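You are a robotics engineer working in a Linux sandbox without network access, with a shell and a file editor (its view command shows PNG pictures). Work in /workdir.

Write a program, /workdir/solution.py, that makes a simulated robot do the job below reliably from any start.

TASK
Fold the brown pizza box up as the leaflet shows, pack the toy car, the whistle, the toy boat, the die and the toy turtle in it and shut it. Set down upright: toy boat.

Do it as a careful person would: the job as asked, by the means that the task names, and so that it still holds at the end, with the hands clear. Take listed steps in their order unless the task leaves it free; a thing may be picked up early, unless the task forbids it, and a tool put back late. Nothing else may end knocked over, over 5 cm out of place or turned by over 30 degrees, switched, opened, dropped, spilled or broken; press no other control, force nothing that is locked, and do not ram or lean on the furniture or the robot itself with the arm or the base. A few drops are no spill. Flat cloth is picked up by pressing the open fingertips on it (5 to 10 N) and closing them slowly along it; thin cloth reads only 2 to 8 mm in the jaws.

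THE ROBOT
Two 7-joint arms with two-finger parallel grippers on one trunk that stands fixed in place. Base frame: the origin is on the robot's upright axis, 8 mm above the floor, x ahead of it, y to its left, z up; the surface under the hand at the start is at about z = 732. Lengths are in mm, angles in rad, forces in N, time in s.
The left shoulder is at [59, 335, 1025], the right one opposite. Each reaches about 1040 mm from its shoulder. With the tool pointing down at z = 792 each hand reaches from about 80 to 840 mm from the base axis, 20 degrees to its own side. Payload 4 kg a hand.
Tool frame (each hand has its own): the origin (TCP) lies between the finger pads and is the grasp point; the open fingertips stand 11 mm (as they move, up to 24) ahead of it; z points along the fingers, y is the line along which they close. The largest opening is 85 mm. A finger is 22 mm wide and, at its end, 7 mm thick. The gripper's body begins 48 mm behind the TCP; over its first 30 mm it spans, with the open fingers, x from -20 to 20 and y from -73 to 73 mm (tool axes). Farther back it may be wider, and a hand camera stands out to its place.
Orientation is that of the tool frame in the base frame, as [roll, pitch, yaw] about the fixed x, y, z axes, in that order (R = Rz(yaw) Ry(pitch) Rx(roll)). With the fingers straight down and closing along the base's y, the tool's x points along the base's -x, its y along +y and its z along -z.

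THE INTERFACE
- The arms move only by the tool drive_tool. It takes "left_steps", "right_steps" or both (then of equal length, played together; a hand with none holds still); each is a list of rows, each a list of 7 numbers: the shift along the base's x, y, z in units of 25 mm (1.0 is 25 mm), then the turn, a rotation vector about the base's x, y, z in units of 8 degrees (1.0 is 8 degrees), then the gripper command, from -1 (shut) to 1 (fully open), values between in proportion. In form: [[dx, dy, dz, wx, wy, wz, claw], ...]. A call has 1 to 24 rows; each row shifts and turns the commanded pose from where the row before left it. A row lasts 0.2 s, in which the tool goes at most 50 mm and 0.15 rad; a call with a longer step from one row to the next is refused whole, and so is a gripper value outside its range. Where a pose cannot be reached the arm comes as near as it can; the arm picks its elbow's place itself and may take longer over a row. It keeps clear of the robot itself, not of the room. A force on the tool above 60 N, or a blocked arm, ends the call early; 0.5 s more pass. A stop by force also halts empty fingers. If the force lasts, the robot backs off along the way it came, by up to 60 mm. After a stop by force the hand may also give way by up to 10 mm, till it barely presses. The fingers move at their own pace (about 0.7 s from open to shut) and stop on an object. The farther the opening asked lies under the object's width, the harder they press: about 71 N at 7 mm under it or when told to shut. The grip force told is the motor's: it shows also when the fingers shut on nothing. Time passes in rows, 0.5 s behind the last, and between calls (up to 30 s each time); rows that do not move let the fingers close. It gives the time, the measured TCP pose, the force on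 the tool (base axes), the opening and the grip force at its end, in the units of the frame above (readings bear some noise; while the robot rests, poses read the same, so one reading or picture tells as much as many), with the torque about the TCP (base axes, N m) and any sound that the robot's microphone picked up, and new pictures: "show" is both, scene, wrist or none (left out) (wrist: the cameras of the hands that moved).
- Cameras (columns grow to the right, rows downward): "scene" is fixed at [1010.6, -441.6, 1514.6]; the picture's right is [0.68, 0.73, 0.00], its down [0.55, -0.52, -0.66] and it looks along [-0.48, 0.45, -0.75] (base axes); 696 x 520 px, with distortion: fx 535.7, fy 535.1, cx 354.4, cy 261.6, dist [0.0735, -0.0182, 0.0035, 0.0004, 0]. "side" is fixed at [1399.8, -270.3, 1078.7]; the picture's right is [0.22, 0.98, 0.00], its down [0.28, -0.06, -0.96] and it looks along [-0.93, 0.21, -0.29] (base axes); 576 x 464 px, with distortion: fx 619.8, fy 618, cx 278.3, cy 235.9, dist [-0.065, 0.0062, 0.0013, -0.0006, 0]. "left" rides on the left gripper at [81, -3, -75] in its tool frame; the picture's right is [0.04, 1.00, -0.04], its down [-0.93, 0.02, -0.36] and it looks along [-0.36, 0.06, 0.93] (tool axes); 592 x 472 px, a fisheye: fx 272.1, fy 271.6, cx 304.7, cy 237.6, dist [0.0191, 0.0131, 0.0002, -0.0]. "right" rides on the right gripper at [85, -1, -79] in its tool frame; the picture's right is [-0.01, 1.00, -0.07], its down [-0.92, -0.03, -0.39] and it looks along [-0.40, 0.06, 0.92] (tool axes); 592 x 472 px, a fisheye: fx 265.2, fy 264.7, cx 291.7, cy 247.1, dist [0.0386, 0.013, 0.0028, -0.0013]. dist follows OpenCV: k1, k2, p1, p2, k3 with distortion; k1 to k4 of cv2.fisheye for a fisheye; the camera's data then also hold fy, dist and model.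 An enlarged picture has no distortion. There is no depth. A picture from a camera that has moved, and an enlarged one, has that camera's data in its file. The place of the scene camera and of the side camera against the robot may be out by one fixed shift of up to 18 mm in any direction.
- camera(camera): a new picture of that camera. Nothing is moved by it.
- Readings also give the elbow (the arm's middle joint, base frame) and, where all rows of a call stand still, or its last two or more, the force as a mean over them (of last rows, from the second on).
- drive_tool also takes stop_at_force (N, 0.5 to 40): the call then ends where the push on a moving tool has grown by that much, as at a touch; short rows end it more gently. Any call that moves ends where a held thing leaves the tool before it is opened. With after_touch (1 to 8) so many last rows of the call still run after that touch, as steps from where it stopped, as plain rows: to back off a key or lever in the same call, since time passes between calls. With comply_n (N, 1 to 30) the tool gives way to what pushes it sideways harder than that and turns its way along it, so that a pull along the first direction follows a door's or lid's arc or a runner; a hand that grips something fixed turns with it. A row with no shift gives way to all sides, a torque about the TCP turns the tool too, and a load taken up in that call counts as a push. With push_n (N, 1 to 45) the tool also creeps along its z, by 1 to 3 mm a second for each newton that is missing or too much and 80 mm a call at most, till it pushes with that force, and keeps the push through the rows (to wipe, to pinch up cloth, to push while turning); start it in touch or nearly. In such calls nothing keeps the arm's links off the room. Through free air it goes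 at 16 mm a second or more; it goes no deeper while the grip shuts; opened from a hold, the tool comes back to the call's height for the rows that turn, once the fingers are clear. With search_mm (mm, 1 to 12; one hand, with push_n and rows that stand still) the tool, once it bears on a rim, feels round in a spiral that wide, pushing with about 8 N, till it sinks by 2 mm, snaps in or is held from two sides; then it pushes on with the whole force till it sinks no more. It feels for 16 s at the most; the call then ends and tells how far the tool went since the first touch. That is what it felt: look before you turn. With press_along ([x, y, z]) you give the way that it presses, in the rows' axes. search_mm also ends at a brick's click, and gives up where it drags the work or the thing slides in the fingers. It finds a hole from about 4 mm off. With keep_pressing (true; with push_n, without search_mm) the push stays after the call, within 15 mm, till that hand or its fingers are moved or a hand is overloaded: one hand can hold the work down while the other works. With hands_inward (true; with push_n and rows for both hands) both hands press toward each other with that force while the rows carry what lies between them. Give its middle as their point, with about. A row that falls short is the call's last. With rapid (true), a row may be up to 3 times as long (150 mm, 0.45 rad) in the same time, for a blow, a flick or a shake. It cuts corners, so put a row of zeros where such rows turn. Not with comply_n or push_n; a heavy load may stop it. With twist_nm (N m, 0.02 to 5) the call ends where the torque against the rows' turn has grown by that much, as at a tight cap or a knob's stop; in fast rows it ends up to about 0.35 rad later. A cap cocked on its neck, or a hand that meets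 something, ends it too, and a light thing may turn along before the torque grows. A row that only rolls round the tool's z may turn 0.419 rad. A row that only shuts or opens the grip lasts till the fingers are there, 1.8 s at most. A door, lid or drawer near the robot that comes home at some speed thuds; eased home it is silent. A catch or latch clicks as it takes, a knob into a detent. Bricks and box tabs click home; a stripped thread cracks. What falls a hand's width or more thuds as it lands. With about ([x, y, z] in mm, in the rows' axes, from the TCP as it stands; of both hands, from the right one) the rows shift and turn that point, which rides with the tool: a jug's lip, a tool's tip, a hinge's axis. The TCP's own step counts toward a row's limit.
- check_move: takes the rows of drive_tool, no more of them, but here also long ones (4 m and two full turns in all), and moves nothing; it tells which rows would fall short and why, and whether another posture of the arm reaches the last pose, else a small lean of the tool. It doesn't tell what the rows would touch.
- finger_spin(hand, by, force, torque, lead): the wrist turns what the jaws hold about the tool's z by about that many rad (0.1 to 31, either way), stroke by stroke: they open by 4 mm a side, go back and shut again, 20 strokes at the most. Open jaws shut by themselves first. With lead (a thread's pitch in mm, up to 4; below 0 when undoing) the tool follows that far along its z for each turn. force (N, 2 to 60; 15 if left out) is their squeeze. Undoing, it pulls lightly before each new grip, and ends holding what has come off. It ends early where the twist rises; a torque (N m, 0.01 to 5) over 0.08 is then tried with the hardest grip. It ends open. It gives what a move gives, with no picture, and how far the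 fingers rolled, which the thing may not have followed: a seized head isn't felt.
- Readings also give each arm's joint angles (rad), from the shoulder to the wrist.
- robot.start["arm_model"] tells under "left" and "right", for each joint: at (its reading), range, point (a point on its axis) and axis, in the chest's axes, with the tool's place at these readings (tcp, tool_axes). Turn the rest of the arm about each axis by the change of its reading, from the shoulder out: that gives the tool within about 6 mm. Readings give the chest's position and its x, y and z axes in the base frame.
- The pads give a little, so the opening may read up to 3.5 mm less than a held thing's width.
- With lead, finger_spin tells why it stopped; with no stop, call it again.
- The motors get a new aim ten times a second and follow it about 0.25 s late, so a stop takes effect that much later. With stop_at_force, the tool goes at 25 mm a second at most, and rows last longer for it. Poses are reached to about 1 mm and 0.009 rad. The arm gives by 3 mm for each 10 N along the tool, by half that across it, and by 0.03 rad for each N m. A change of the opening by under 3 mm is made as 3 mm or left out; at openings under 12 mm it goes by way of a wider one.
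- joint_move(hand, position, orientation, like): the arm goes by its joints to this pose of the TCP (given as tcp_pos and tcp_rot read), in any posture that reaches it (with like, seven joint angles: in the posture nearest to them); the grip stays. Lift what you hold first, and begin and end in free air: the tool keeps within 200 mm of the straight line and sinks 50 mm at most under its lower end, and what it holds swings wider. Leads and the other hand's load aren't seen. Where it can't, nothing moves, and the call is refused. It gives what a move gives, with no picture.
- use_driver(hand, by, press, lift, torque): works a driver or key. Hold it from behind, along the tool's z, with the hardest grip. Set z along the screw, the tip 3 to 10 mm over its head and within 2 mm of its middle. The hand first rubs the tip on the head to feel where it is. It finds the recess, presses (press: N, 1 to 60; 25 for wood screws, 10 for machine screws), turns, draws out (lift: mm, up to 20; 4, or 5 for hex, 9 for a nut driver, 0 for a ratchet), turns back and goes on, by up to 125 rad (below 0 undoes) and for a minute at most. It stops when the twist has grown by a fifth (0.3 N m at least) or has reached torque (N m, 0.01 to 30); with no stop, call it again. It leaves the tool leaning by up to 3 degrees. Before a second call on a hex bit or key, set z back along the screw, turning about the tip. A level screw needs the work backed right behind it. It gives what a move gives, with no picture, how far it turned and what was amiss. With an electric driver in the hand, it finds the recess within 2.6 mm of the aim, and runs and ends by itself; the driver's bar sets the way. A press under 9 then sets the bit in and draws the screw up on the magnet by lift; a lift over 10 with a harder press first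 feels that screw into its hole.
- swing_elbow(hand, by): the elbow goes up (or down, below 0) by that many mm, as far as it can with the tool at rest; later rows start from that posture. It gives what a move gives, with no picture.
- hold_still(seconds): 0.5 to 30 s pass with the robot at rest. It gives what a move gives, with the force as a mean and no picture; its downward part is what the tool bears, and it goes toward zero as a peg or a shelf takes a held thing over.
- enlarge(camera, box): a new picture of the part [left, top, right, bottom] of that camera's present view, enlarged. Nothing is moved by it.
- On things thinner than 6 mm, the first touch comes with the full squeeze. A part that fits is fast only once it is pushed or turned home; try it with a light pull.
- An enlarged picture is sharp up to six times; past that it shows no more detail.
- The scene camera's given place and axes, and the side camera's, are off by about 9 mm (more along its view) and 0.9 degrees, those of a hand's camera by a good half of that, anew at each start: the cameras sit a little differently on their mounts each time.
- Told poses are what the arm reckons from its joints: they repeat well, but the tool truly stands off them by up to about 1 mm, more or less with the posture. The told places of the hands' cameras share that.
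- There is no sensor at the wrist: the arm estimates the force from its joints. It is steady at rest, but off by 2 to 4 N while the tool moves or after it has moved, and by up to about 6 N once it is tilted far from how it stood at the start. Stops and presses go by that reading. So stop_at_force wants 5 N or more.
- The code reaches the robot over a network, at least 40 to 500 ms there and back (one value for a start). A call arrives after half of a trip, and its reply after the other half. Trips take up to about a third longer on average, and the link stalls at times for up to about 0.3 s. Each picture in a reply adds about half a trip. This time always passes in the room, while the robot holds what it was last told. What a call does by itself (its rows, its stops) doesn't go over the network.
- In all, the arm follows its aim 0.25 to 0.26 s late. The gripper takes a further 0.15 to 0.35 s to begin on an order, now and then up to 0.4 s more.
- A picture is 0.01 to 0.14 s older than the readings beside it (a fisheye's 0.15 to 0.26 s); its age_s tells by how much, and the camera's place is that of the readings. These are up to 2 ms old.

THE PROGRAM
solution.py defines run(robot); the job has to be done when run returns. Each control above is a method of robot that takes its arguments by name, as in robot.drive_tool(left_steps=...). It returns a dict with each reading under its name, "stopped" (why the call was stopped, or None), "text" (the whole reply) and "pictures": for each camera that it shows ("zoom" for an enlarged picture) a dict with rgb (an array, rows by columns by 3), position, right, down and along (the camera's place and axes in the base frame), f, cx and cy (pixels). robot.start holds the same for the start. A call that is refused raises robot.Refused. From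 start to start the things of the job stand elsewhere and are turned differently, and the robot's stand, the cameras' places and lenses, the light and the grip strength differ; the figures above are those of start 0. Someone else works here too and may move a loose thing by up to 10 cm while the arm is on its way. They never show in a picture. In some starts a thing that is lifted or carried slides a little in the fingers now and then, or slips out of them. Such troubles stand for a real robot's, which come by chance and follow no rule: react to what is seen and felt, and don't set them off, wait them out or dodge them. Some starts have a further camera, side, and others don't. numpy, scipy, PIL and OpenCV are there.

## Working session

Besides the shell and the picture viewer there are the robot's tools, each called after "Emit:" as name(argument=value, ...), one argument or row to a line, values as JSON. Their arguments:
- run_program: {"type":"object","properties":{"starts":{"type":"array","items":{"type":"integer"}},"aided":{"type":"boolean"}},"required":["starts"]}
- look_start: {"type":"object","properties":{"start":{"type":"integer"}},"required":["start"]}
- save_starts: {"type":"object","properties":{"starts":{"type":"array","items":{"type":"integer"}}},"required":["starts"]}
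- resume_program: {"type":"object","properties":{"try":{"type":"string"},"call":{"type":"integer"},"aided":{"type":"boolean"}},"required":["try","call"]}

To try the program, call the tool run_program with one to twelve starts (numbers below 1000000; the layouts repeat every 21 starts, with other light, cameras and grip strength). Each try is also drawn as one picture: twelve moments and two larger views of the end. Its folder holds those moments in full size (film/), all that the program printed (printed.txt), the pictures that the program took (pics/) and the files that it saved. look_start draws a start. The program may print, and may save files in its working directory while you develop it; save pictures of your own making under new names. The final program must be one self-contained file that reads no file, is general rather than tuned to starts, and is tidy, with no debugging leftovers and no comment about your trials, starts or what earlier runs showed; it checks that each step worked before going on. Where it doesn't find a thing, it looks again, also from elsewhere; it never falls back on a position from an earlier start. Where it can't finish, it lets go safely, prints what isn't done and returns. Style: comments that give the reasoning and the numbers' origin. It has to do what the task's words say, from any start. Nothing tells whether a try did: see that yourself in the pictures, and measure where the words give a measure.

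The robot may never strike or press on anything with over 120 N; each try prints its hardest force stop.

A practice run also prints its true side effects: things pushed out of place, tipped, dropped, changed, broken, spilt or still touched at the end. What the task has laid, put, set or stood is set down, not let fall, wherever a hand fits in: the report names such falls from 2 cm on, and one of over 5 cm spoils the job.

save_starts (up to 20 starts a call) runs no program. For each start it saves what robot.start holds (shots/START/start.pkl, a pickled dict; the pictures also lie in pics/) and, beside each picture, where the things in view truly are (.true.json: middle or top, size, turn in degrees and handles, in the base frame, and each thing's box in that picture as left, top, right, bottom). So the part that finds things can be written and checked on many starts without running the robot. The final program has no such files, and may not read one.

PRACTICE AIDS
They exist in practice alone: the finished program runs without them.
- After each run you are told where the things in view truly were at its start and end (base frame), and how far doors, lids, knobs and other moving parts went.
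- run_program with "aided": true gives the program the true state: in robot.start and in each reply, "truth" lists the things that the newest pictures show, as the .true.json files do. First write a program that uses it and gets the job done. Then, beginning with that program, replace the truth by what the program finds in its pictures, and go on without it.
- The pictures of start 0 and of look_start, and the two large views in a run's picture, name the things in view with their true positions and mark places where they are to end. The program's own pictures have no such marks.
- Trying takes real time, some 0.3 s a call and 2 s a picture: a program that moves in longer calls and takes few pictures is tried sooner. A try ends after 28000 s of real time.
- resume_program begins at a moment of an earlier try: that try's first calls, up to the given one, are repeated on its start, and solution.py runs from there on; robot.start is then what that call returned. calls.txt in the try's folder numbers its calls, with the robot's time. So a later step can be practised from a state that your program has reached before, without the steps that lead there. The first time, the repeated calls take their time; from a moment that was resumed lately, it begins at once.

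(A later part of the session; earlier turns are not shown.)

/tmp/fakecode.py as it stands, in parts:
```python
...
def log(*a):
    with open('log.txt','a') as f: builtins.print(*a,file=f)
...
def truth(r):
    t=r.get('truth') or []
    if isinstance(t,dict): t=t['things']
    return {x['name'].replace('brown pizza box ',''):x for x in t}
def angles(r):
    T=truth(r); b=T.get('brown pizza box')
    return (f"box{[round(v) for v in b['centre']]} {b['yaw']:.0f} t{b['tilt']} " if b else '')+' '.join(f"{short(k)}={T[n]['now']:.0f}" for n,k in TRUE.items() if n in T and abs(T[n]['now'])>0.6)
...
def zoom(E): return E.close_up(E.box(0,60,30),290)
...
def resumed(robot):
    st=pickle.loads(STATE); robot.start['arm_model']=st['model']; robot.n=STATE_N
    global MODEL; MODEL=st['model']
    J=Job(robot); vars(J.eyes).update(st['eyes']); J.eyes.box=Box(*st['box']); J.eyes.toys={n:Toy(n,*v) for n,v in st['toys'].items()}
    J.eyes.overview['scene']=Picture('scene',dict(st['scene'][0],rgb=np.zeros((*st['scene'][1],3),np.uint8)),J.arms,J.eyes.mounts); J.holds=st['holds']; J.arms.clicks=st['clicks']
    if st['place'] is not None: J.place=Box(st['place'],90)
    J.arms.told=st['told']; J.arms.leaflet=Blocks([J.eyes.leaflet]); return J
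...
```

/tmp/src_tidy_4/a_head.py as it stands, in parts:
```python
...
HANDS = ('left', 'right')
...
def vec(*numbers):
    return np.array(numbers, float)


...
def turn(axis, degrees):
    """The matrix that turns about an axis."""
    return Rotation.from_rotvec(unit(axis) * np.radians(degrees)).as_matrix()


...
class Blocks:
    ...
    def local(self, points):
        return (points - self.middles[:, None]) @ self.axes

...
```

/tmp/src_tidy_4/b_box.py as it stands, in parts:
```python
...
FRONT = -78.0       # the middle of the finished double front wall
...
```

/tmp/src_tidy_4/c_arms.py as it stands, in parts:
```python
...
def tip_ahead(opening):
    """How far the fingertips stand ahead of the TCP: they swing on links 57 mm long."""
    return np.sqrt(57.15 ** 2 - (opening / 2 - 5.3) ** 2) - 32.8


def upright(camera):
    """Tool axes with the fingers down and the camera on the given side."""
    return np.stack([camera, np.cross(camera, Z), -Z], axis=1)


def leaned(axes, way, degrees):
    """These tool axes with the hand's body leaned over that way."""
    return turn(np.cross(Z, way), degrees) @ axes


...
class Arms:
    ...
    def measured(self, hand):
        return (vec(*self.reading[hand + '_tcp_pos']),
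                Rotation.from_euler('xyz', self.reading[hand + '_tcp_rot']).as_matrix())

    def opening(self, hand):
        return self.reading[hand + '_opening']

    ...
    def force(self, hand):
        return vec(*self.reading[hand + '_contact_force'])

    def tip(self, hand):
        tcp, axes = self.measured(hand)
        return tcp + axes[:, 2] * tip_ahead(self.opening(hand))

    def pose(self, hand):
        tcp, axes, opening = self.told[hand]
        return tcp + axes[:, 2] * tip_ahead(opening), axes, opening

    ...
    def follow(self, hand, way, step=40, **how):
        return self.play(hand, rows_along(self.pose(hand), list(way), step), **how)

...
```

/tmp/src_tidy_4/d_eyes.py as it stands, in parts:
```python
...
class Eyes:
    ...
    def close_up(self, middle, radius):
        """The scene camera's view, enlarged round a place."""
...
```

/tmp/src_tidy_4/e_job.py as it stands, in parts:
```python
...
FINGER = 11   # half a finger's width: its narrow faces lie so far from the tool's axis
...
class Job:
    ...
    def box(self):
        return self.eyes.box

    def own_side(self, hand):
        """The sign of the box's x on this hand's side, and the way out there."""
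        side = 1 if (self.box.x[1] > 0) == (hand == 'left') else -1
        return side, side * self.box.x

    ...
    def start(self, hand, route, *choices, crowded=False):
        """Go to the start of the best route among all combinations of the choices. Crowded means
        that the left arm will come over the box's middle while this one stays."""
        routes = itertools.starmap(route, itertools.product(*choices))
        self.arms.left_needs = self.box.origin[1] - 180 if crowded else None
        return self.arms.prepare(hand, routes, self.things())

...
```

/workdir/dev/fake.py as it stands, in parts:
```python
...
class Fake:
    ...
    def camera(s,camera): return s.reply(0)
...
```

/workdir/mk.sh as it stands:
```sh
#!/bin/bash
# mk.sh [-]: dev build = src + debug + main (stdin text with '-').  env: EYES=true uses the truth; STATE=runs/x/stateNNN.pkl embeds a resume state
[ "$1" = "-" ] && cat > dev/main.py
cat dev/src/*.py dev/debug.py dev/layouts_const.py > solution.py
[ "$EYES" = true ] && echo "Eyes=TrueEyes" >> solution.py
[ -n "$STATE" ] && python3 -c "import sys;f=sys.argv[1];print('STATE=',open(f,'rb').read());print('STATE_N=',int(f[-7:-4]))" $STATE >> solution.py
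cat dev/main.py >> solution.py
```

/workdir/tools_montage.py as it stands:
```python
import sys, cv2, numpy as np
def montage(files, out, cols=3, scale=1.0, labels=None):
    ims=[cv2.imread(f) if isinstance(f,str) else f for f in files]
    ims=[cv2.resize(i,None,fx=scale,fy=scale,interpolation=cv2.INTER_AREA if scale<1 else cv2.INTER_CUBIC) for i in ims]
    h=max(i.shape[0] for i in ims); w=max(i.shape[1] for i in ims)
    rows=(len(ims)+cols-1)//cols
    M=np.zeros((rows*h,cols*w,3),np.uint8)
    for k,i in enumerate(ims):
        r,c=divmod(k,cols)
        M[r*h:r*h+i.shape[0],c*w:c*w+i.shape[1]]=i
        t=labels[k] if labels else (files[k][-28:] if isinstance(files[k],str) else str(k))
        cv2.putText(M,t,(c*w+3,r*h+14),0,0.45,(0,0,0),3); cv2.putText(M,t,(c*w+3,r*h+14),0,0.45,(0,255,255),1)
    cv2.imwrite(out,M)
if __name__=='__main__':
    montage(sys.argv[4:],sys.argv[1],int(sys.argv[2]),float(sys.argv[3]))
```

View /workdir/v/m1.png

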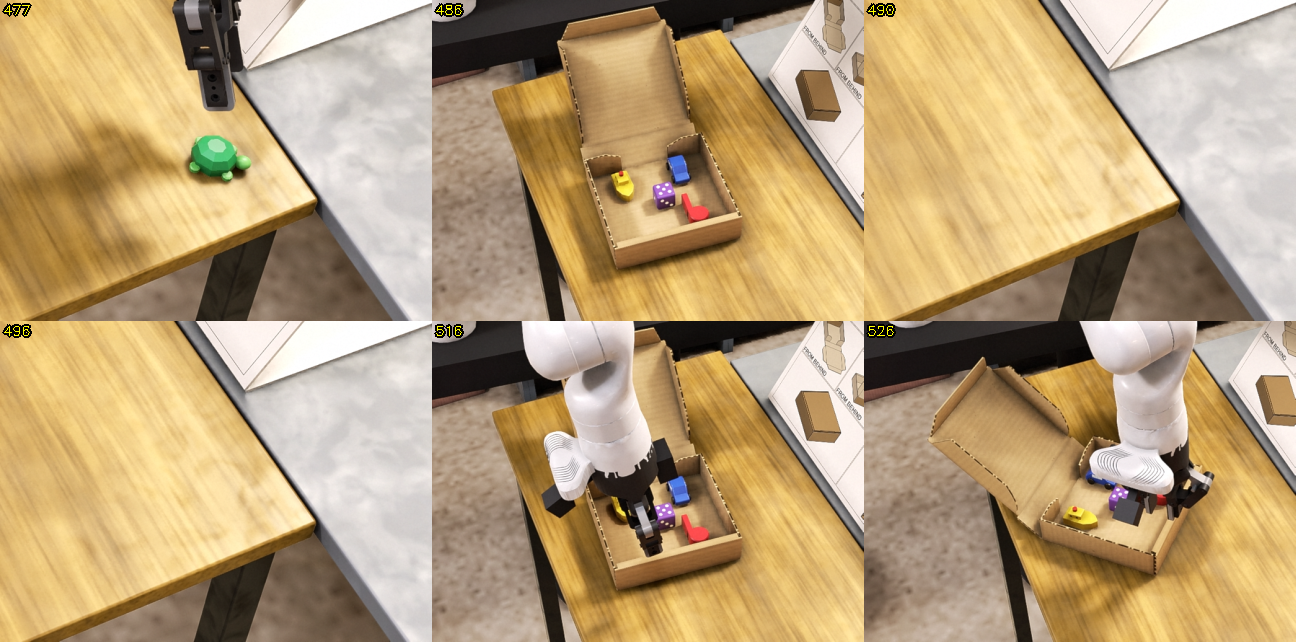

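```bash
cd /workdir; grep -n "turtle" -B1 -A4 dev/src/b_box.py | head -40; STATE=runs/085_start7370/state484.pkl ./mk.sh - <<'E'
def show(J,robot,t):
    A=J.arms; r=robot.camera(camera='scene'); T=truth(r).get('toy turtle'); ax=A.measured('right')[1]
    log(t,'tip',A.tip('right'),'g',A.opening('right'),A.reading['right_gripper_force'],'y',ax[:,1].round(2).tolist(),'z',ax[:,2].round(2).tolist(),T and {k:T[k] for k in T if k in('centre','yaw','tilt','size','foot_top_z')})
def main(robot):
    J=resumed(robot); A=J.arms; robot.n=481
    A.told={h:(*A.measured(h),min(85,A.opening(h))) for h in HANDS}
    log(robot.start['text'][-300:]); show(J,robot,'start'); J.eyes.close_up(A.tip('right'),70); robot.camera(camera='right')
E
```

```text
117-    'die': ((24, 24, 24), ((-0.4, -0.9, 1.3), (2, -1.7, -0.3)), [oblong(-11.5, 11.5, -11.5, 11.5, 1, 23)]),
118:    'toy turtle': ((44, 30, 20), ((-1, 1, 0), (0, 1, -1)),
119-                   [disc(-5, 0, 15, 4, 10) + disc(-5, 0, 7, 20), disc(16, 0, 5.5, 5, 11)]
120-                   + [disc(x, y, 4, 1, 5) for x in (7, -16) for y in (11.5, -11.5)]),
121-}
122-
```

Emit:
resume_program(
  try="084_start7370",
  call=481,
  aided=true,
)

```text
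start 7370: the program ran to its end; ended at 866 s after 3 calls; force stops 0; side effects: order turtle on the floor; order turtle was dropped, not set down; picture: runs/086_start7370/film.png
truly, at the start (base frame, mm): brown pizza box middle [644.0, -97.0, 733.0], turned 112.0 degrees; toy car middle [439.0, 25.0, 742.0], turned 47.0 degrees; brown pizza box inside top [642.0, -98.0, 734.0], turned 112.0 degrees; whistle middle [336.0, -20.0, 740.0], turned -28.0 degrees; toy boat middle [567.0, 58.0, 744.0], turned -3.0 degrees; die middle [711.0, 93.0, 744.0], turned 120.0 degrees; toy turtle middle [874.0, 83.0, 741.0], turned 54.0 degrees; brown pizza box lid middle [459.0, -171.0, 733.0], turned to 0.0 degrees (shut 90.0, open 0.0); brown pizza box back wall middle [549.0, -135.0, 733.0], turned to -0.0 degrees (shut 90.0, open 0.0); brown pizza box left lid wing middle [491.0, -258.0, 733.0], turned to 0.0 degrees (shut 90.0, open 0.0); brown pizza box left back ear middle [588.0, -229.0, 733.0], turned to 0.0 degrees (shut 90.0, open 0.0); box leaflet middle [588.0, 221.0, 864.0], turned 4.0 degrees; brown pizza box right lid wing middle [422.0, -87.0, 733.0], turned to 0.0 degrees (shut 90.0, open 0.0); brown pizza box lid flap middle [373.0, -206.0, 733.0], turned to 0.0 degrees (shut 90.0, open 0.0); brown pizza box right back ear middle [512.0, -40.0, 733.0], turned to 0.0 degrees (shut 90.0, open 0.0); brown pizza box left side middle [682.0, -192.0, 733.0], turned to 0.0 degrees (shut 90.0, open 0.0)
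truly, at the end (base frame, mm): brown pizza box middle [585.0, -120.0, 733.0], turned 90.0 degrees; toy car middle [537.0, -81.0, 745.0], turned 0.0 degrees; brown pizza box inside top [584.0, -120.0, 734.0], turned 90.0 degrees; whistle middle [615.0, -80.0, 743.0], turned 179.0 degrees; toy boat middle [543.0, -159.0, 747.0], turned 2.0 degrees; die middle [580.0, -114.0, 747.0], turned 90.0 degrees; toy turtle middle [628.0, 620.0, 4.0], turned -111.0 degrees; brown pizza box right front ear middle [664.0, -64.0, 753.0], turned to 89.5 degrees (shut 90.0, open 0.0); brown pizza box front wall middle [667.0, -120.0, 753.0], turned to 89.4 degrees (shut 90.0, open 0.0); brown pizza box wall top middle [664.0, -120.0, 774.0], turned to 78.4 degrees (shut 90.0, open 0.0); brown pizza box inner wall middle [660.0, -120.0, 755.0], turned to 100.4 degrees (shut 90.0, open 0.0); brown pizza box right side middle [585.0, -38.0, 753.0], turned to 89.9 degrees (shut 90.0, open 0.0); brown pizza box left lid wing middle [421.0, -196.0, 822.0], turned to 91.7 degrees (shut 90.0, open 0.0); box leaflet middle [588.0, 221.0, 864.0], turned 4.0 degrees; brown pizza box left front ear middle [664.0, -176.0, 754.0], turned to 89.5 degrees (shut 90.0, open 0.0); brown pizza box lid flap middle [358.0, -120.0, 873.0], turned to 63.3 degrees (shut 90.0, open 0.0)
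truly, parts that move: brown pizza box lid turns from 90 (shut) to 0 (open) degrees: 0 at the start, -0.6 to 7 on the way, -0.3 at the end; brown pizza box back wall turns from 90 (shut) to 0 (open) degrees: -0 at the start, -1.7 to 41.8 on the way, 40.1 at the end; brown pizza box left lid wing turns from 90 (shut) to 0 (open) degrees: 0 at the start, 0 to 156.2 on the way, 91.7 at the end; brown pizza box left back ear turns from 90 (shut) to 0 (open) degrees: 0 at the start, -22.4 to 157.1 on the way, 89.7 at the end; brown pizza box right lid wing turns from 90 (shut) to 0 (open) degrees: 0 at the start, -0.1 to 157.3 on the way, 92.3 at the end; brown pizza box lid flap turns from 90 (shut) to 0 (open) degrees: 0 at the start, -1.3 to 124.6 on the way, 63.3 at the end; brown pizza box right back ear turns from 90 (shut) to 0 (open) degrees: 0 at the start, -9.7 to 158.4 on the way, 90.5 at the end; brown pizza box left side turns from 90 (shut) to 0 (open) degrees: 0 at the start, 0 to 143.9 on the way, 88.5 at the end
```

```bash
cd /workdir; cat runs/086*/log.txt | cut -c1-400; ls runs/086*/pics; python3 tools_montage.py v/m1.png 2 0.8 $(ls runs/086*/pics/*zoom.png) $(ls runs/086*/pics/*right.png | tail -1)
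```

```text
gripper_force: 69.8
right_joint angles: [-0.192, 0.283, 0.136, 1.663, -0.044, 1.204, -1.234]
right_elbow: [175.0, -358.1, 1428.8]
left joints allow a turn about the tool's z of: [4.712, -1.745]
chest position: [-0.4, 0.1, 1024.9]
chest axes: [[1.0, 0.0, 0.0004], [0.0, 1.0, 0.0], [-0.0004, 0.0, 1.0]]
start tip [ 452.  -446.9  980.4] g 0.0 69.8 y [-1.0, 0.0, 0.0] z [-0.0, 0.01, -1.0] {'centre': [965.0, 100.0, 645.0], 'size': [46.0, 31.0, 20.0], 'yaw': 101.0, 'tilt': 130, 'foot_top_z': [619.0, 672.0]}
531_scene.json
531_scene.png
532_zoom.json
532_zoom.png
533_right.json
533_right.png
```

View /workdir/v/m1.png

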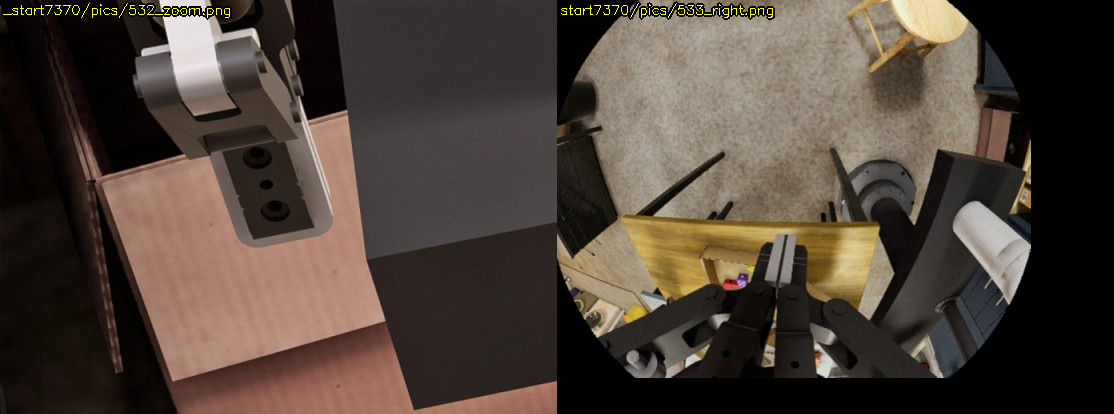

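```bash
cd /workdir; STATE=runs/085_start7370/state484.pkl ./mk.sh - <<'E'
def show(J,robot,t):
    A=J.arms; r=robot.camera(camera='scene'); T=truth(r).get('toy turtle'); ax=A.measured('left')[1]
    log(t,'tip',A.tip('left'),'g',A.opening('left'),A.reading['left_gripper_force'],'x',ax[:,0].round(2).tolist(),'y',ax[:,1].round(2).tolist(),'z',ax[:,2].round(2).tolist(),T and {k:T[k] for k in T if k in('centre','yaw','tilt','foot_top_z')})
def main(robot):
    J=resumed(robot); A=J.arms; robot.n=480
    A.told={h:(*A.measured(h),min(85,A.opening(h))) for h in HANDS}
    show(J,robot,'start'); J.eyes.close_up(A.tip('left'),70); robot.camera(camera='left')
    tip,axes,g=A.pose('left'); z0=J.box.origin[2]
    for gap in (40,36,33,30,27,24):
        p=(vec(*tip[:2],z0+1.5+abs(axes[2,:2])@(FINGER,max(30,gap)/2+4)),axes,gap)
        if gap<g: A.follow('left',[p]*2); show(J,robot,gap)
        if gap==30: J.eyes.close_up(A.tip('left'),70); robot.camera(camera='left')
    A.follow('left',[p]*2,carrying=True); show(J,robot,'shut')
E
```

```text
(no output)
```

Emit:
resume_program(
  try="084_start7370",
  call=480,
  aided=true,
)

```text
start 7370: the program ran to its end; ended at 879 s after 19 calls; force stops 1, the hardest at 60 N; side effects: none; picture: runs/087_start7370/film.png
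truly, at the start (base frame, mm): brown pizza box middle [644.0, -97.0, 733.0], turned 112.0 degrees; toy car middle [439.0, 25.0, 742.0], turned 47.0 degrees; brown pizza box inside top [642.0, -98.0, 734.0], turned 112.0 degrees; whistle middle [336.0, -20.0, 740.0], turned -28.0 degrees; toy boat middle [567.0, 58.0, 744.0], turned -3.0 degrees; die middle [711.0, 93.0, 744.0], turned 120.0 degrees; toy turtle middle [874.0, 83.0, 741.0], turned 54.0 degrees; brown pizza box lid middle [459.0, -171.0, 733.0], turned to 0.0 degrees (shut 90.0, open 0.0); brown pizza box back wall middle [549.0, -135.0, 733.0], turned to -0.0 degrees (shut 90.0, open 0.0); brown pizza box left lid wing middle [491.0, -258.0, 733.0], turned to 0.0 degrees (shut 90.0, open 0.0); brown pizza box left back ear middle [588.0, -229.0, 733.0], turned to 0.0 degrees (shut 90.0, open 0.0); box leaflet middle [588.0, 221.0, 864.0], turned 4.0 degrees; brown pizza box right lid wing middle [422.0, -87.0, 733.0], turned to 0.0 degrees (shut 90.0, open 0.0); brown pizza box lid flap middle [373.0, -206.0, 733.0], turned to 0.0 degrees (shut 90.0, open 0.0); brown pizza box right back ear middle [512.0, -40.0, 733.0], turned to 0.0 degrees (shut 90.0, open 0.0); brown pizza box left side middle [682.0, -192.0, 733.0], turned to 0.0 degrees (shut 90.0, open 0.0)
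truly, at the end (base frame, mm): brown pizza box middle [585.0, -120.0, 733.0], turned 90.0 degrees; toy car middle [537.0, -81.0, 745.0], turned 0.0 degrees; brown pizza box inside top [584.0, -120.0, 734.0], turned 90.0 degrees; whistle middle [615.0, -80.0, 743.0], turned 179.0 degrees; toy boat middle [543.0, -159.0, 747.0], turned 2.0 degrees; die middle [580.0, -114.0, 747.0], turned 90.0 degrees; toy turtle middle [920.0, 73.0, 741.0], turned 39.0 degrees; brown pizza box right front ear middle [664.0, -64.0, 753.0], turned to 89.5 degrees (shut 90.0, open 0.0); brown pizza box front wall middle [667.0, -120.0, 753.0], turned to 89.4 degrees (shut 90.0, open 0.0); brown pizza box wall top middle [664.0, -120.0, 774.0], turned to 78.4 degrees (shut 90.0, open 0.0); brown pizza box inner wall middle [660.0, -120.0, 755.0], turned to 100.4 degrees (shut 90.0, open 0.0); brown pizza box right side middle [585.0, -38.0, 753.0], turned to 89.9 degrees (shut 90.0, open 0.0); brown pizza box left lid wing middle [421.0, -196.0, 822.0], turned to 91.7 degrees (shut 90.0, open 0.0); box leaflet middle [588.0, 221.0, 864.0], turned 4.0 degrees; brown pizza box left front ear middle [664.0, -176.0, 754.0], turned to 89.5 degrees (shut 90.0, open 0.0); brown pizza box lid flap middle [358.0, -120.0, 873.0], turned to 63.3 degrees (shut 90.0, open 0.0)
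truly, parts that move: brown pizza box lid turns from 90 (shut) to 0 (open) degrees: 0 at the start, -0.6 to 7 on the way, -0.3 at the end; brown pizza box back wall turns from 90 (shut) to 0 (open) degrees: -0 at the start, -1.7 to 41.8 on the way, 40.1 at the end; brown pizza box left lid wing turns from 90 (shut) to 0 (open) degrees: 0 at the start, 0 to 156.2 on the way, 91.7 at the end; brown pizza box left back ear turns from 90 (shut) to 0 (open) degrees: 0 at the start, -22.4 to 157.1 on the way, 89.7 at the end; brown pizza box right lid wing turns from 90 (shut) to 0 (open) degrees: 0 at the start, -0.1 to 157.3 on the way, 92.3 at the end; brown pizza box lid flap turns from 90 (shut) to 0 (open) degrees: 0 at the start, -1.3 to 124.6 on the way, 63.3 at the end; brown pizza box right back ear turns from 90 (shut) to 0 (open) degrees: 0 at the start, -9.7 to 158.4 on the way, 90.5 at the end; brown pizza box left side turns from 90 (shut) to 0 (open) degrees: 0 at the start, 0 to 143.9 on the way, 88.5 at the end
```

```bash
cd /workdir; grep -v "^  \[" runs/087*/log.txt | cut -c1-300; python3 - <<'E'
import glob,cv2
from tools_montage import montage
z=sorted(glob.glob('runs/087*/pics/*zoom.png')); l=sorted(glob.glob('runs/087*/pics/*left.png'))
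ims=[cv2.resize(cv2.imread(f),(400,300)) for f in z]+[cv2.resize(cv2.imread(f)[200:350,200:400],(400,300)) for f in l]
montage(ims,'v/m1.png',2,1.0)
E
```

```text
start tip [877.5  83.5 746. ] g 48.1 0.1 x [0.48, 0.82, 0.32] y [0.74, -0.57, 0.36] z [0.48, 0.06, -0.88] {'centre': [874.0, 83.0, 741.0], 'yaw': 54.0, 'tilt': 0, 'foot_top_z': [731.0, 751.0]}
40 tip [878.  83. 745.] g 40.0 0.8 x [0.48, 0.82, 0.32] y [0.73, -0.58, 0.36] z [0.48, 0.06, -0.88] {'centre': [875.0, 82.0, 741.0], 'yaw': 54.0, 'tilt': 0, 'foot_top_z': [731.0, 751.0]}
36 tip [878.3  82.7 743.5] g 36.0 0.0 x [0.48, 0.82, 0.32] y [0.73, -0.58, 0.36] z [0.48, 0.06, -0.88] {'centre': [876.0, 81.0, 741.0], 'yaw': 54.0, 'tilt': 0, 'foot_top_z': [731.0, 751.0]}
33 tip [878.4  82.7 743.2] g 32.8 0.0 x [0.48, 0.82, 0.32] y [0.73, -0.58, 0.36] z [0.48, 0.06, -0.88] {'centre': [877.0, 81.0, 741.0], 'yaw': 54.0, 'tilt': 0, 'foot_top_z': [731.0, 751.0]}
30 tip [878.5  82.7 743. ] g 30.1 0.0 x [0.48, 0.82, 0.32] y [0.73, -0.58, 0.36] z [0.48, 0.06, -0.88] {'centre': [879.0, 80.0, 741.0], 'yaw': 54.0, 'tilt': 0, 'foot_top_z': [731.0, 751.0]}
27 tip [879.2  82.1 744.9] g 27.2 0.6 x [0.48, 0.82, 0.32] y [0.73, -0.57, 0.37] z [0.48, 0.06, -0.87] {'centre': [881.0, 79.0, 741.0], 'yaw': 57.0, 'tilt': 0, 'foot_top_z': [731.0, 751.0]}
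24 tip [878.4  82.1 744.8] g 26.8 13.9 x [0.48, 0.82, 0.32] y [0.74, -0.57, 0.36] z [0.48, 0.06, -0.88] {'centre': [880.0, 79.0, 741.0], 'yaw': 56.0, 'tilt': 0, 'foot_top_z': [731.0, 751.0]}
   ! stopped in row 2 (left hand): the force on the tool passed its limit at 60 N (the readings are from after the stop); the commanded pose is now the measured one
STUCK the left hand was stopped: stopped in row 2 (left hand): the force on the tool passed its limit at 60 N (the readings are from after the stop); the commanded pose is now the measured one run:2381 > main:2407 > follow:484 > play:2254 > play:478
```

View /workdir/v/m1.png

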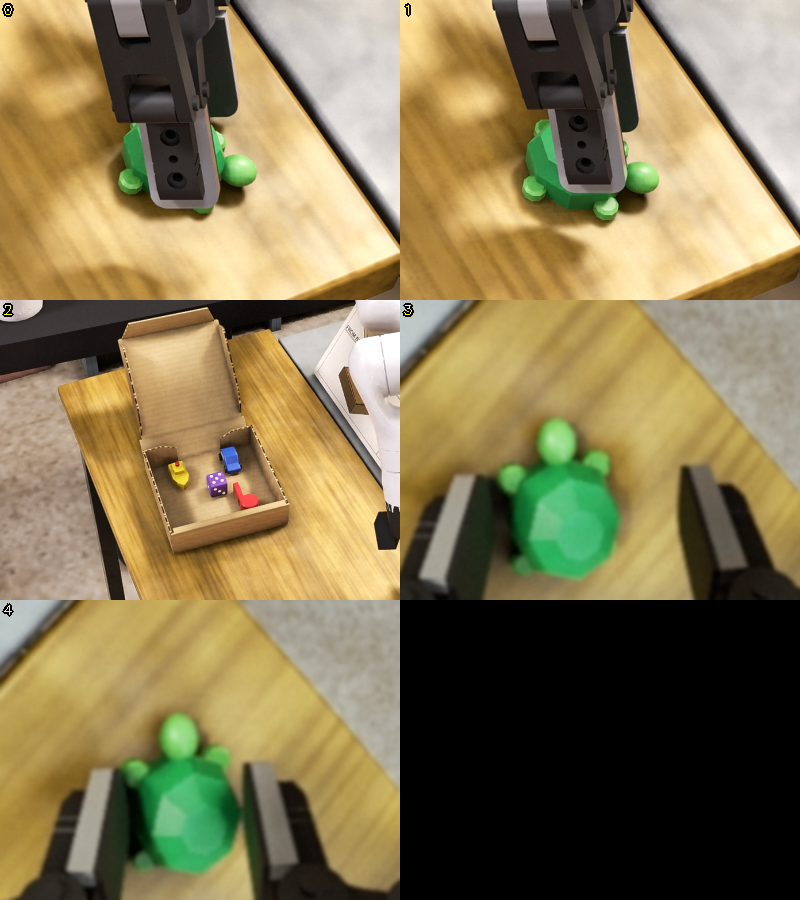

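```bash
cd /workdir; sed -n 100,121p dev/src/b_box.py; cat dev/t20.py
```

```text
    return list(itertools.product((x0, x1), (y0, y1), heights))


def disc(x, y, radius, *heights):
    return [(x + radius * c, y + radius * s, z) for c, s in map(cos_sin, range(0, 360, 30)) for z in heights]


# Each toy in the task's order: its length, width and height, good to some percent; two weighted
# sums of red, green and blue that are both positive only for its hue; and its coloured parts.
TOYS = {
    'toy car': ((48, 28, 22), ((0, -1, 1), (-1.6, 1.3, 0.3)),
                [oblong(-24, 24, -11.5, 11.5, 4, 13) + oblong(-14, 6, -10, 10, 22)]),
    'whistle': ((51, 25, 18), ((1, -1.7, 0.7), (1, 0.5, -1.5)),
                [disc(-13, 0, 12.5, 0, 18), oblong(-13, 25.5, 5.5, 12.5, 1, 17)]),
    'toy boat': ((49, 25, 28), ((-1.3, 2.3, -1), (2, -1, -1)),
                 [oblong(-24.5, 0, -12.5, 12.5, 3, 12) + disc(8, 0, 12.5, 3, 12) + [(24.5, 0, 12)],
                  oblong(-18, 2, -8, 8, 12, 21)]),
    'die': ((24, 24, 24), ((-0.4, -0.9, 1.3), (2, -1.7, -0.3)), [oblong(-11.5, 11.5, -11.5, 11.5, 1, 23)]),
    'toy turtle': ((44, 30, 20), ((-1, 1, 0), (0, 1, -1)),
                   [disc(-5, 0, 15, 4, 10) + disc(-5, 0, 7, 20), disc(16, 0, 5.5, 5, 11)]
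                   + [disc(x, y, 4, 1, 5) for x in (7, -16) for y in (11.5, -11.5)]),
}
"""which toys have no grasp? layouts with noise ('lay'), or random places by the leaflet ('rnd')"""
import sys,os,pickle,numpy as np
os.environ['OMP_NUM_THREADS']='1'
import glob
code=''.join(open(f).read() for f in sorted(glob.glob('/workdir/dev/src/*.py')))
code='\n'.join(l for l in code.split('\n') if '#DEV' not in l)
exec(code); exec(open('/workdir/dev/layouts_const.py').read())
for k,L in LAYOUTS.items(): L['brown pizza box']=dict(centre=k,yaw=90)
class R:
    start=pickle.load(open('/workdir/shots/0/start.pkl','rb')); Refused=KeyError
def setup(L,g):
    J=Job(R); z=733; l=L['box leaflet']; b=L['brown pizza box']; E=J.eyes
    E.leaflet_foot=vec(*l['centre'][:2],z)-(98.5+g.uniform(-4,4))*turn(Z,l['yaw'])[:,1]; E.leaflet=leaflet_block(E.leaflet_foot,l['yaw']+g.uniform(-.7,.7)); J.arms.leaflet=Blocks([E.leaflet])
    E.box=Box([*b['centre'][:2],z],b['yaw'])
    for n in TOYS: E.toys[n]=Toy(n,vec(*L[n]['centre'][:2]+g.uniform(-2.5,2.5,2),z),L[n]['yaw']+g.uniform(-6,6))
    f=dict.fromkeys(PANELS,90.); f.update(back=40,lid=0,flap=62); E.box=J.place=Box(J.work_place(),90,f)
    return J,l
def best(J,n):
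    J.eyes.box=Box(J.place.origin,J.uncovering(n),J.box.folds)
    return [next(J.grasps(h,J.eyes.toys[n]),[np.inf])[0] for h in HANDS]
def lay(k):
    out={n:[] for n in TOYS}; L=LAYOUTS[k]
    for s in range(6):
        J,l=setup(L,np.random.default_rng(s))
        for n in TOYS: out[n].append(min(best(J,n))); del J.eyes.toys[n]
    return [f"{k} {n} {L[n]['centre'][:2]} {v}" for n,v in out.items() if max(v)>60]
def rnd(s):
    g=np.random.default_rng(s); L=list(LAYOUTS.values())[s%21]; J,l=setup(L,g); n=list(TOYS)[s%5]; A=turn(Z,l['yaw']); yaw=g.uniform(0,360)
    gap=g.uniform(3,40); x=g.uniform(480,930); t=Toy(n,J.eyes.leaflet_foot,yaw)
    J.eyes.toys={n:Toy(n,J.eyes.leaflet_foot+A[:,0]*(x-J.eyes.leaflet_foot[0])-A[:,1]*(gap+t.half_extent(l['yaw'])[1]),yaw)}
    return n,x,gap,min(best(J,n))
if __name__=='__main__':
    from multiprocessing import Pool
    P=Pool()
    if sys.argv[1]=='lay':
        for r in P.map(lay,list(LAYOUTS)):
            for x in r: print(x)
        gaps=[]
        for L in LAYOUTS.values():
            l=L['box leaflet']; A=turn(Z,l['yaw'])
            for n in TOYS:
                t=Toy(n,vec(*L[n]['centre'][:2],0),L[n]['yaw']); p=(t.foot-vec(*l['centre'][:2],0))@A
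                if abs(p[0])<230: gaps.append((round(-p[1]-98.5-t.half_extent(l['yaw'])[1]),round(t.foot[0])))
        print(sorted(gaps)[:25],len(gaps))
    else:
        r=P.map(rnd,range(300))
        for x0,x1 in ((480,700),(700,800),(800,870),(870,930)):
            print(x0,[f"{sum(c==np.inf for c in v)}/{len(v)}" for g0,g1 in ((3,10),(10,20),(20,40)) for v in [[c for n,x,g,c in r if x0<x<x1 and g0<g<g1]]])
```

```bash
cd /workdir; STATE=runs/085_start7363/state171.pkl ./mk.sh - <<'E'
def main(robot):
    J=resumed(robot); A=J.arms; robot.n=175; B=J.box; side,out=J.own_side('right')
    shut=(B(side*44,FRONT,8),leaned(upright(out),out,7),0)
    log('start',B.local(A.tip('right')),A.opening('right'),A.reading['right_gripper_force'],A.force('right')@B.axes,angles(robot.camera(camera='scene')))
    A.told['right']=(shut[0]-shut[1][:,2]*tip_ahead(0),shut[1],0)
    for a in (14,26,38):
        A.follow('right',[(shut[0],turn(Z,a*side)@shut[1],0)]); log('   ',a,angles(robot.camera(camera='scene')))
    J.eyes.close_up(B(0,FRONT,20),110); robot.camera(camera='left')
    for a in (0,-20,-38,0):
        A.follow('right',[(shut[0],turn(Z,a*side)@shut[1],0)]); log('   ',a,angles(robot.camera(camera='scene')))
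E
```

```text
(no output)
```

Emit:
resume_program(
  try="084_start7363",
  call=175,
  aided=true,
)

```text
start 7363: the program ran to its end; ended at 296 s after 17 calls; force stops 0; side effects: toy box front is still touched; toy box inner is still touched; toy box left side is still touched; picture: runs/088_start7363/film.png
truly, at the start (base frame, mm): brown pizza box middle [568.0, -135.0, 740.0], turned -62.0 degrees; toy car middle [459.0, 4.0, 750.0], turned -21.0 degrees; brown pizza box inside top [569.0, -134.0, 742.0], turned -62.0 degrees; whistle middle [337.0, -33.0, 748.0], turned -134.0 degrees; toy boat middle [854.0, 75.0, 753.0], turned 43.0 degrees; die middle [668.0, 110.0, 752.0], turned -169.0 degrees; toy turtle middle [886.0, 31.0, 748.0], turned -19.0 degrees; box leaflet middle [592.0, 229.0, 871.0], turned 7.0 degrees; brown pizza box right front ear middle [524.0, -274.0, 740.0], turned to -0.0 degrees (shut 90.0, open 0.0); brown pizza box wall top middle [456.0, -194.0, 740.0], turned to 0.0 degrees (shut 90.0, open 0.0); brown pizza box front wall middle [478.0, -183.0, 740.0], turned to -0.0 degrees (shut 90.0, open 0.0); brown pizza box inner wall middle [436.0, -205.0, 740.0], turned to 0.0 degrees (shut 90.0, open 0.0); brown pizza box right side middle [616.0, -225.0, 740.0], turned to 0.0 degrees (shut 90.0, open 0.0); brown pizza box left front ear middle [428.0, -94.0, 740.0], turned to -0.0 degrees (shut 90.0, open 0.0); brown pizza box left side middle [519.0, -45.0, 740.0], turned to 0.0 degrees (shut 90.0, open 0.0); brown pizza box left back ear middle [609.0, 3.0, 740.0], turned to 0.0 degrees (shut 90.0, open 0.0)
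truly, at the end (base frame, mm): brown pizza box middle [570.0, -138.0, 740.0], turned -64.0 degrees; toy car middle [459.0, 4.0, 750.0], turned -21.0 degrees; brown pizza box inside top [571.0, -138.0, 742.0], turned -64.0 degrees; whistle middle [337.0, -33.0, 748.0], turned -134.0 degrees; toy boat middle [854.0, 75.0, 753.0], turned 43.0 degrees; die middle [668.0, 110.0, 752.0], turned -169.0 degrees; toy turtle middle [886.0, 31.0, 748.0], turned -19.0 degrees; brown pizza box right front ear middle [524.0, -223.0, 760.0], turned to 89.5 degrees (shut 90.0, open 0.0); brown pizza box left side middle [534.0, -65.0, 761.0], turned to 89.9 degrees (shut 90.0, open 0.0); brown pizza box wall top middle [499.0, -174.0, 781.0], turned to 97.1 degrees (shut 90.0, open 0.0); brown pizza box inner wall middle [509.0, -168.0, 762.0], turned to 60.0 degrees (shut 90.0, open 0.0); brown pizza box front wall middle [496.0, -175.0, 761.0], turned to 88.7 degrees (shut 90.0, open 0.0); brown pizza box left back ear middle [614.0, -52.0, 761.0], turned to 90.3 degrees (shut 90.0, open 0.0); brown pizza box right side middle [606.0, -211.0, 761.0], turned to 90.6 degrees (shut 90.0, open 0.0); brown pizza box left front ear middle [475.0, -123.0, 761.0], turned to 89.5 degrees (shut 90.0, open 0.0); brown pizza box back wall middle [661.0, -93.0, 740.0], turned to -0.0 degrees (shut 90.0, open 0.0)
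truly, parts that move: brown pizza box right front ear turns from 90 (shut) to 0 (open) degrees: -0 at the start, -26.8 to 150.3 on the way, 89.5 at the end; brown pizza box wall top turns from 90 (shut) to 0 (open) degrees: 0 at the start, 0 to 98.5 on the way, 97.1 at the end; brown pizza box front wall turns from 90 (shut) to 0 (open) degrees: -0 at the start, -0 to 90.6 on the way, 88.7 at the end; brown pizza box inner wall turns from 90 (shut) to 0 (open) degrees: 0 at the start, 0 to 60 on the way, 60 at the end; brown pizza box right side turns from 90 (shut) to 0 (open) degrees: 0 at the start, 0 to 145.6 on the way, 90.6 at the end; brown pizza box left front ear turns from 90 (shut) to 0 (open) degrees: -0 at the start, -18.2 to 152.2 on the way, 89.5 at the end; brown pizza box left side turns from 90 (shut) to 0 (open) degrees: 0 at the start, 0 to 142.4 on the way, 89.9 at the end; brown pizza box left back ear turns from 90 (shut) to 0 (open) degrees: 0 at the start, -18.1 to 156.6 on the way, 90.3 at the end
```

```bash
cd /workdir; sed -E 's/(g [0-9.]+) box.*/\1/; s/ +/ /g' runs/088*/log.txt | cut -c1-200
```

```text
start [ 44.5 -69.6 18.1] 33.1 12.9 [-2.5 10.6 12.6] box[571, -139, 740] -62 t0 fr=90 ri=98 in=57 s+=91 fe+=90 s-=90 fe-=90 be-=90
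 [177] r [ 45.4 -71.4 19. ] err [ 1.4 6.6 11. ] F [-1.6 4.2 16.4] oF [ 3. -2. -3.] g 34.5
 14 box[570, -139, 740] -62 t0 fr=89 ri=98 in=58 s+=91 fe+=90 s-=90 fe-=90 be-=90
 [179] r [ 46.8 -72. 19.2] err [ 2.8 6. 11.2] F [-1.5 4.1 16.7] oF [ 1. -4. -1.] g 39.6
 26 box[569, -139, 740] -62 t0 fr=89 ri=98 in=59 s+=91 fe+=90 s-=90 fe-=90 be-=90
 [181] r [ 51.4 -69.5 19.2] err [ 7.4 8.5 11.2] F [ 6.1 5.5 12.2] oF [-2. -8. 1.] g 43.6
 38 box[570, -139, 740] -59 t0 fr=89 ri=97 in=60 s+=91 fe+=90 s-=90 fe-=90 be-=90
 [185] r [ 43.7 -71. 19.1] err [-0.3 7. 11.1] F [-2.4 6.6 18.3] oF [ 2. -2. -3.] g 30.0
 0 box[571, -139, 740] -63 t0 fr=89 ri=98 in=58 s+=91 fe+=90 s-=90 fe-=90 be-=90
 [187] r [ 42.2 -72.8 21.3] err [-1.8 5.2 13.3] F [-3. 1.1 22.1] oF [ 6. 2. -5.] g 30.0
 -20 box[572, -139, 740] -63 t0 fr=89 ri=98 in=59 s+=91 fe+=90 s-=90 fe-=90 be-=90
 [189] r [ 38.6 -74.5 22.3] err [-5.4 3.5 14.3] F [-6.3 -3.7 26.7] oF [15. 10. -6.] g 30.8
 -38 box[575, -140, 742] -66 t1 fr=89 ri=97 in=60 ba=-1 s+=91 fe+=90 s-=90 fe-=90 be-=90
 [191] r [ 42.9 -76. 21.7] err [-1.1 2. 13.7] F [-4.2 -4.3 28.2] oF [ 4. 1. -3.] g 17.9
 0 box[570, -138, 740] -64 t0 fr=89 ri=97 in=60 s+=91 fe+=90 s-=90 fe-=90 be-=90
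```

```bash
cd /workdir; STATE=runs/085_start7363/state171.pkl ./mk.sh - <<'E'
def main(robot):
    J=resumed(robot); A=J.arms; robot.n=175; B=J.box; side,out=J.own_side('right')
    shut=(B(side*44,FRONT,8),leaned(upright(out),out,7),0)
    A.told['right']=(shut[0]-shut[1][:,2]*tip_ahead(0),shut[1],0)
    def go(y,z,a=0,g=0):
        A.follow('right',[(B(side*44,FRONT+y,z),turn(Z,a*side)@shut[1],g)]*2); log('   ',y,z,a,g,'gf',A.reading['right_gripper_force'],angles(robot.camera(camera='scene'))[:52])
    for z in (14,18,22,26,30): go(0,z)
    go(0,26,38); go(0,26)
E
```

```text
(no output)
```

Emit:
resume_program(
  try="084_start7363",
  call=175,
  aided=true,
)

```text
start 7363: the program ran to its end; ended at 296 s after 14 calls; force stops 0; side effects: toy box front is still touched; toy box inner is still touched; toy box left side is still touched; picture: runs/089_start7363/film.png
truly, at the start (base frame, mm): brown pizza box middle [568.0, -135.0, 740.0], turned -62.0 degrees; toy car middle [459.0, 4.0, 750.0], turned -21.0 degrees; brown pizza box inside top [569.0, -134.0, 742.0], turned -62.0 degrees; whistle middle [337.0, -33.0, 748.0], turned -134.0 degrees; toy boat middle [854.0, 75.0, 753.0], turned 43.0 degrees; die middle [668.0, 110.0, 752.0], turned -169.0 degrees; toy turtle middle [886.0, 31.0, 748.0], turned -19.0 degrees; box leaflet middle [592.0, 229.0, 871.0], turned 7.0 degrees; brown pizza box right front ear middle [524.0, -274.0, 740.0], turned to -0.0 degrees (shut 90.0, open 0.0); brown pizza box wall top middle [456.0, -194.0, 740.0], turned to 0.0 degrees (shut 90.0, open 0.0); brown pizza box front wall middle [478.0, -183.0, 740.0], turned to -0.0 degrees (shut 90.0, open 0.0); brown pizza box inner wall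 middle [436.0, -205.0, 740.0], turned to 0.0 degrees (shut 90.0, open 0.0); brown pizza box right side middle [616.0, -225.0, 740.0], turned to 0.0 degrees (shut 90.0, open 0.0); brown pizza box left front ear middle [428.0, -94.0, 740.0], turned to -0.0 degrees (shut 90.0, open 0.0); brown pizza box left side middle [519.0, -45.0, 740.0], turned to 0.0 degrees (shut 90.0, open 0.0); brown pizza box left back ear middle [609.0, 3.0, 740.0], turned to 0.0 degrees (shut 90.0, open 0.0)
truly, at the end (base frame, mm): brown pizza box middle [569.0, -139.0, 740.0], turned -64.0 degrees; toy car middle [459.0, 4.0, 750.0], turned -21.0 degrees; brown pizza box inside top [571.0, -139.0, 742.0], turned -64.0 degrees; whistle middle [337.0, -33.0, 748.0], turned -134.0 degrees; toy boat middle [854.0, 75.0, 753.0], turned 43.0 degrees; die middle [668.0, 110.0, 752.0], turned -169.0 degrees; toy turtle middle [886.0, 31.0, 748.0], turned -19.0 degrees; brown pizza box right front ear middle [523.0, -224.0, 760.0], turned to 89.5 degrees (shut 90.0, open 0.0); brown pizza box left side middle [533.0, -66.0, 761.0], turned to 89.7 degrees (shut 90.0, open 0.0); brown pizza box wall top middle [498.0, -174.0, 781.0], turned to 95.6 degrees (shut 90.0, open 0.0); brown pizza box inner wall middle [508.0, -169.0, 762.0], turned to 62.6 degrees (shut 90.0, open 0.0); brown pizza box front wall middle [495.0, -176.0, 761.0], turned to 88.4 degrees (shut 90.0, open 0.0); brown pizza box left back ear middle [614.0, -53.0, 761.0], turned to 90.3 degrees (shut 90.0, open 0.0); brown pizza box right side middle [605.0, -213.0, 761.0], turned to 90.5 degrees (shut 90.0, open 0.0); brown pizza box left front ear middle [474.0, -124.0, 761.0], turned to 89.5 degrees (shut 90.0, open 0.0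); brown pizza box back wall middle [661.0, -94.0, 740.0], turned to 0.0 degrees (shut 90.0, open 0.0)
truly, parts that move: brown pizza box right front ear turns from 90 (shut) to 0 (open) degrees: -0 at the start, -0 to 89.6 on the way, 89.5 at the end; brown pizza box wall top turns from 90 (shut) to 0 (open) degrees: 0 at the start, 0 to 98.3 on the way, 95.6 at the end; brown pizza box front wall turns from 90 (shut) to 0 (open) degrees: -0 at the start, -0 to 89.7 on the way, 88.4 at the end; brown pizza box inner wall turns from 90 (shut) to 0 (open) degrees: 0 at the start, 0 to 62.6 on the way, 62.6 at the end; brown pizza box right side turns from 90 (shut) to 0 (open) degrees: 0 at the start, 0 to 90.6 on the way, 90.5 at the end; brown pizza box left front ear turns from 90 (shut) to 0 (open) degrees: -0 at the start, -0 to 89.5 on the way, 89.5 at the end; brown pizza box left side turns from 90 (shut) to 0 (open) degrees: 0 at the start, 0 to 90.6 on the way, 89.7 at the end; brown pizza box left back ear turns from 90 (shut) to 0 (open) degrees: 0 at the start, 0 to 90.3 on the way, 90.3 at the end
```

```bash
cd /workdir; sed -E 's/(g [0-9.]+) box.*/\1/; s/ +/ /g' runs/089*/log.txt | cut -c1-200
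```

```text
 [176] r [ 43.9 -73.6 19.1] err [-0.1 4.4 5.1] F [-0.9 5.1 6.1] oF [ 4. -3. -2.] g 31.6
 0 14 0 0 gf 14.3 box[568, -141, 740] -63 t0 fr=89 ri=98 in=58 s+=91 f
 [178] r [ 44.3 -78. 24.1] err [ 0.3 -0. 6.1] F [-1.5 -1.2 12.9] oF [ 5. -1. -2.] g 16.8
 0 18 0 0 gf 15.2 box[569, -140, 740] -63 t0 fr=89 ri=98 in=59 s+=91 f
 [180] r [ 44.1 -77.5 24.2] err [0.1 0.5 2.2] F [-0.7 1.3 4.5] oF [ 4. -1. -2.] g 17.2
 0 22 0 0 gf 21.9 box[569, -140, 740] -63 t0 fr=89 ri=98 in=59 s+=91 f
 [182] r [ 43.7 -77.6 25.3] err [-0.3 0.4 -0.7] F [-0.6 3.5 -0.8] oF [ 3. -2. -1.] g 17.2
 0 26 0 0 gf 21.5 box[569, -139, 741] -63 t0 fr=89 ri=97 in=60 s+=91 f
 [184] r [ 43.2 -78.5 27.5] err [-0.8 -0.5 -2.5] F [-1.7 4.2 -4.4] oF [ 3. -2. 0.] g 16.8
 0 30 0 0 gf 21.2 box[568, -140, 742] -63 t1 fr=88 ri=97 in=61 s+=91 f
 [186] r [ 53.6 -70.2 28.4] err [9.6 7.8 2.4] F [ 5.9 11.8 -0.7] oF [ -5. -10. 4.] g 27.6
 0 26 38 0 gf 21.8 box[571, -138, 742] -57 t1 fr=88 ri=96 in=63 ba=1 s+
 [188] r [ 42.4 -79. 25.7] err [-1.6 -1. -0.3] F [-1. 3.6 3.7] oF [ 3. -2. -1.] g 16.4
 0 26 0 0 gf 22.1 box[569, -139, 740] -64 t0 fr=88 ri=96 in=63 s+=90 f
```

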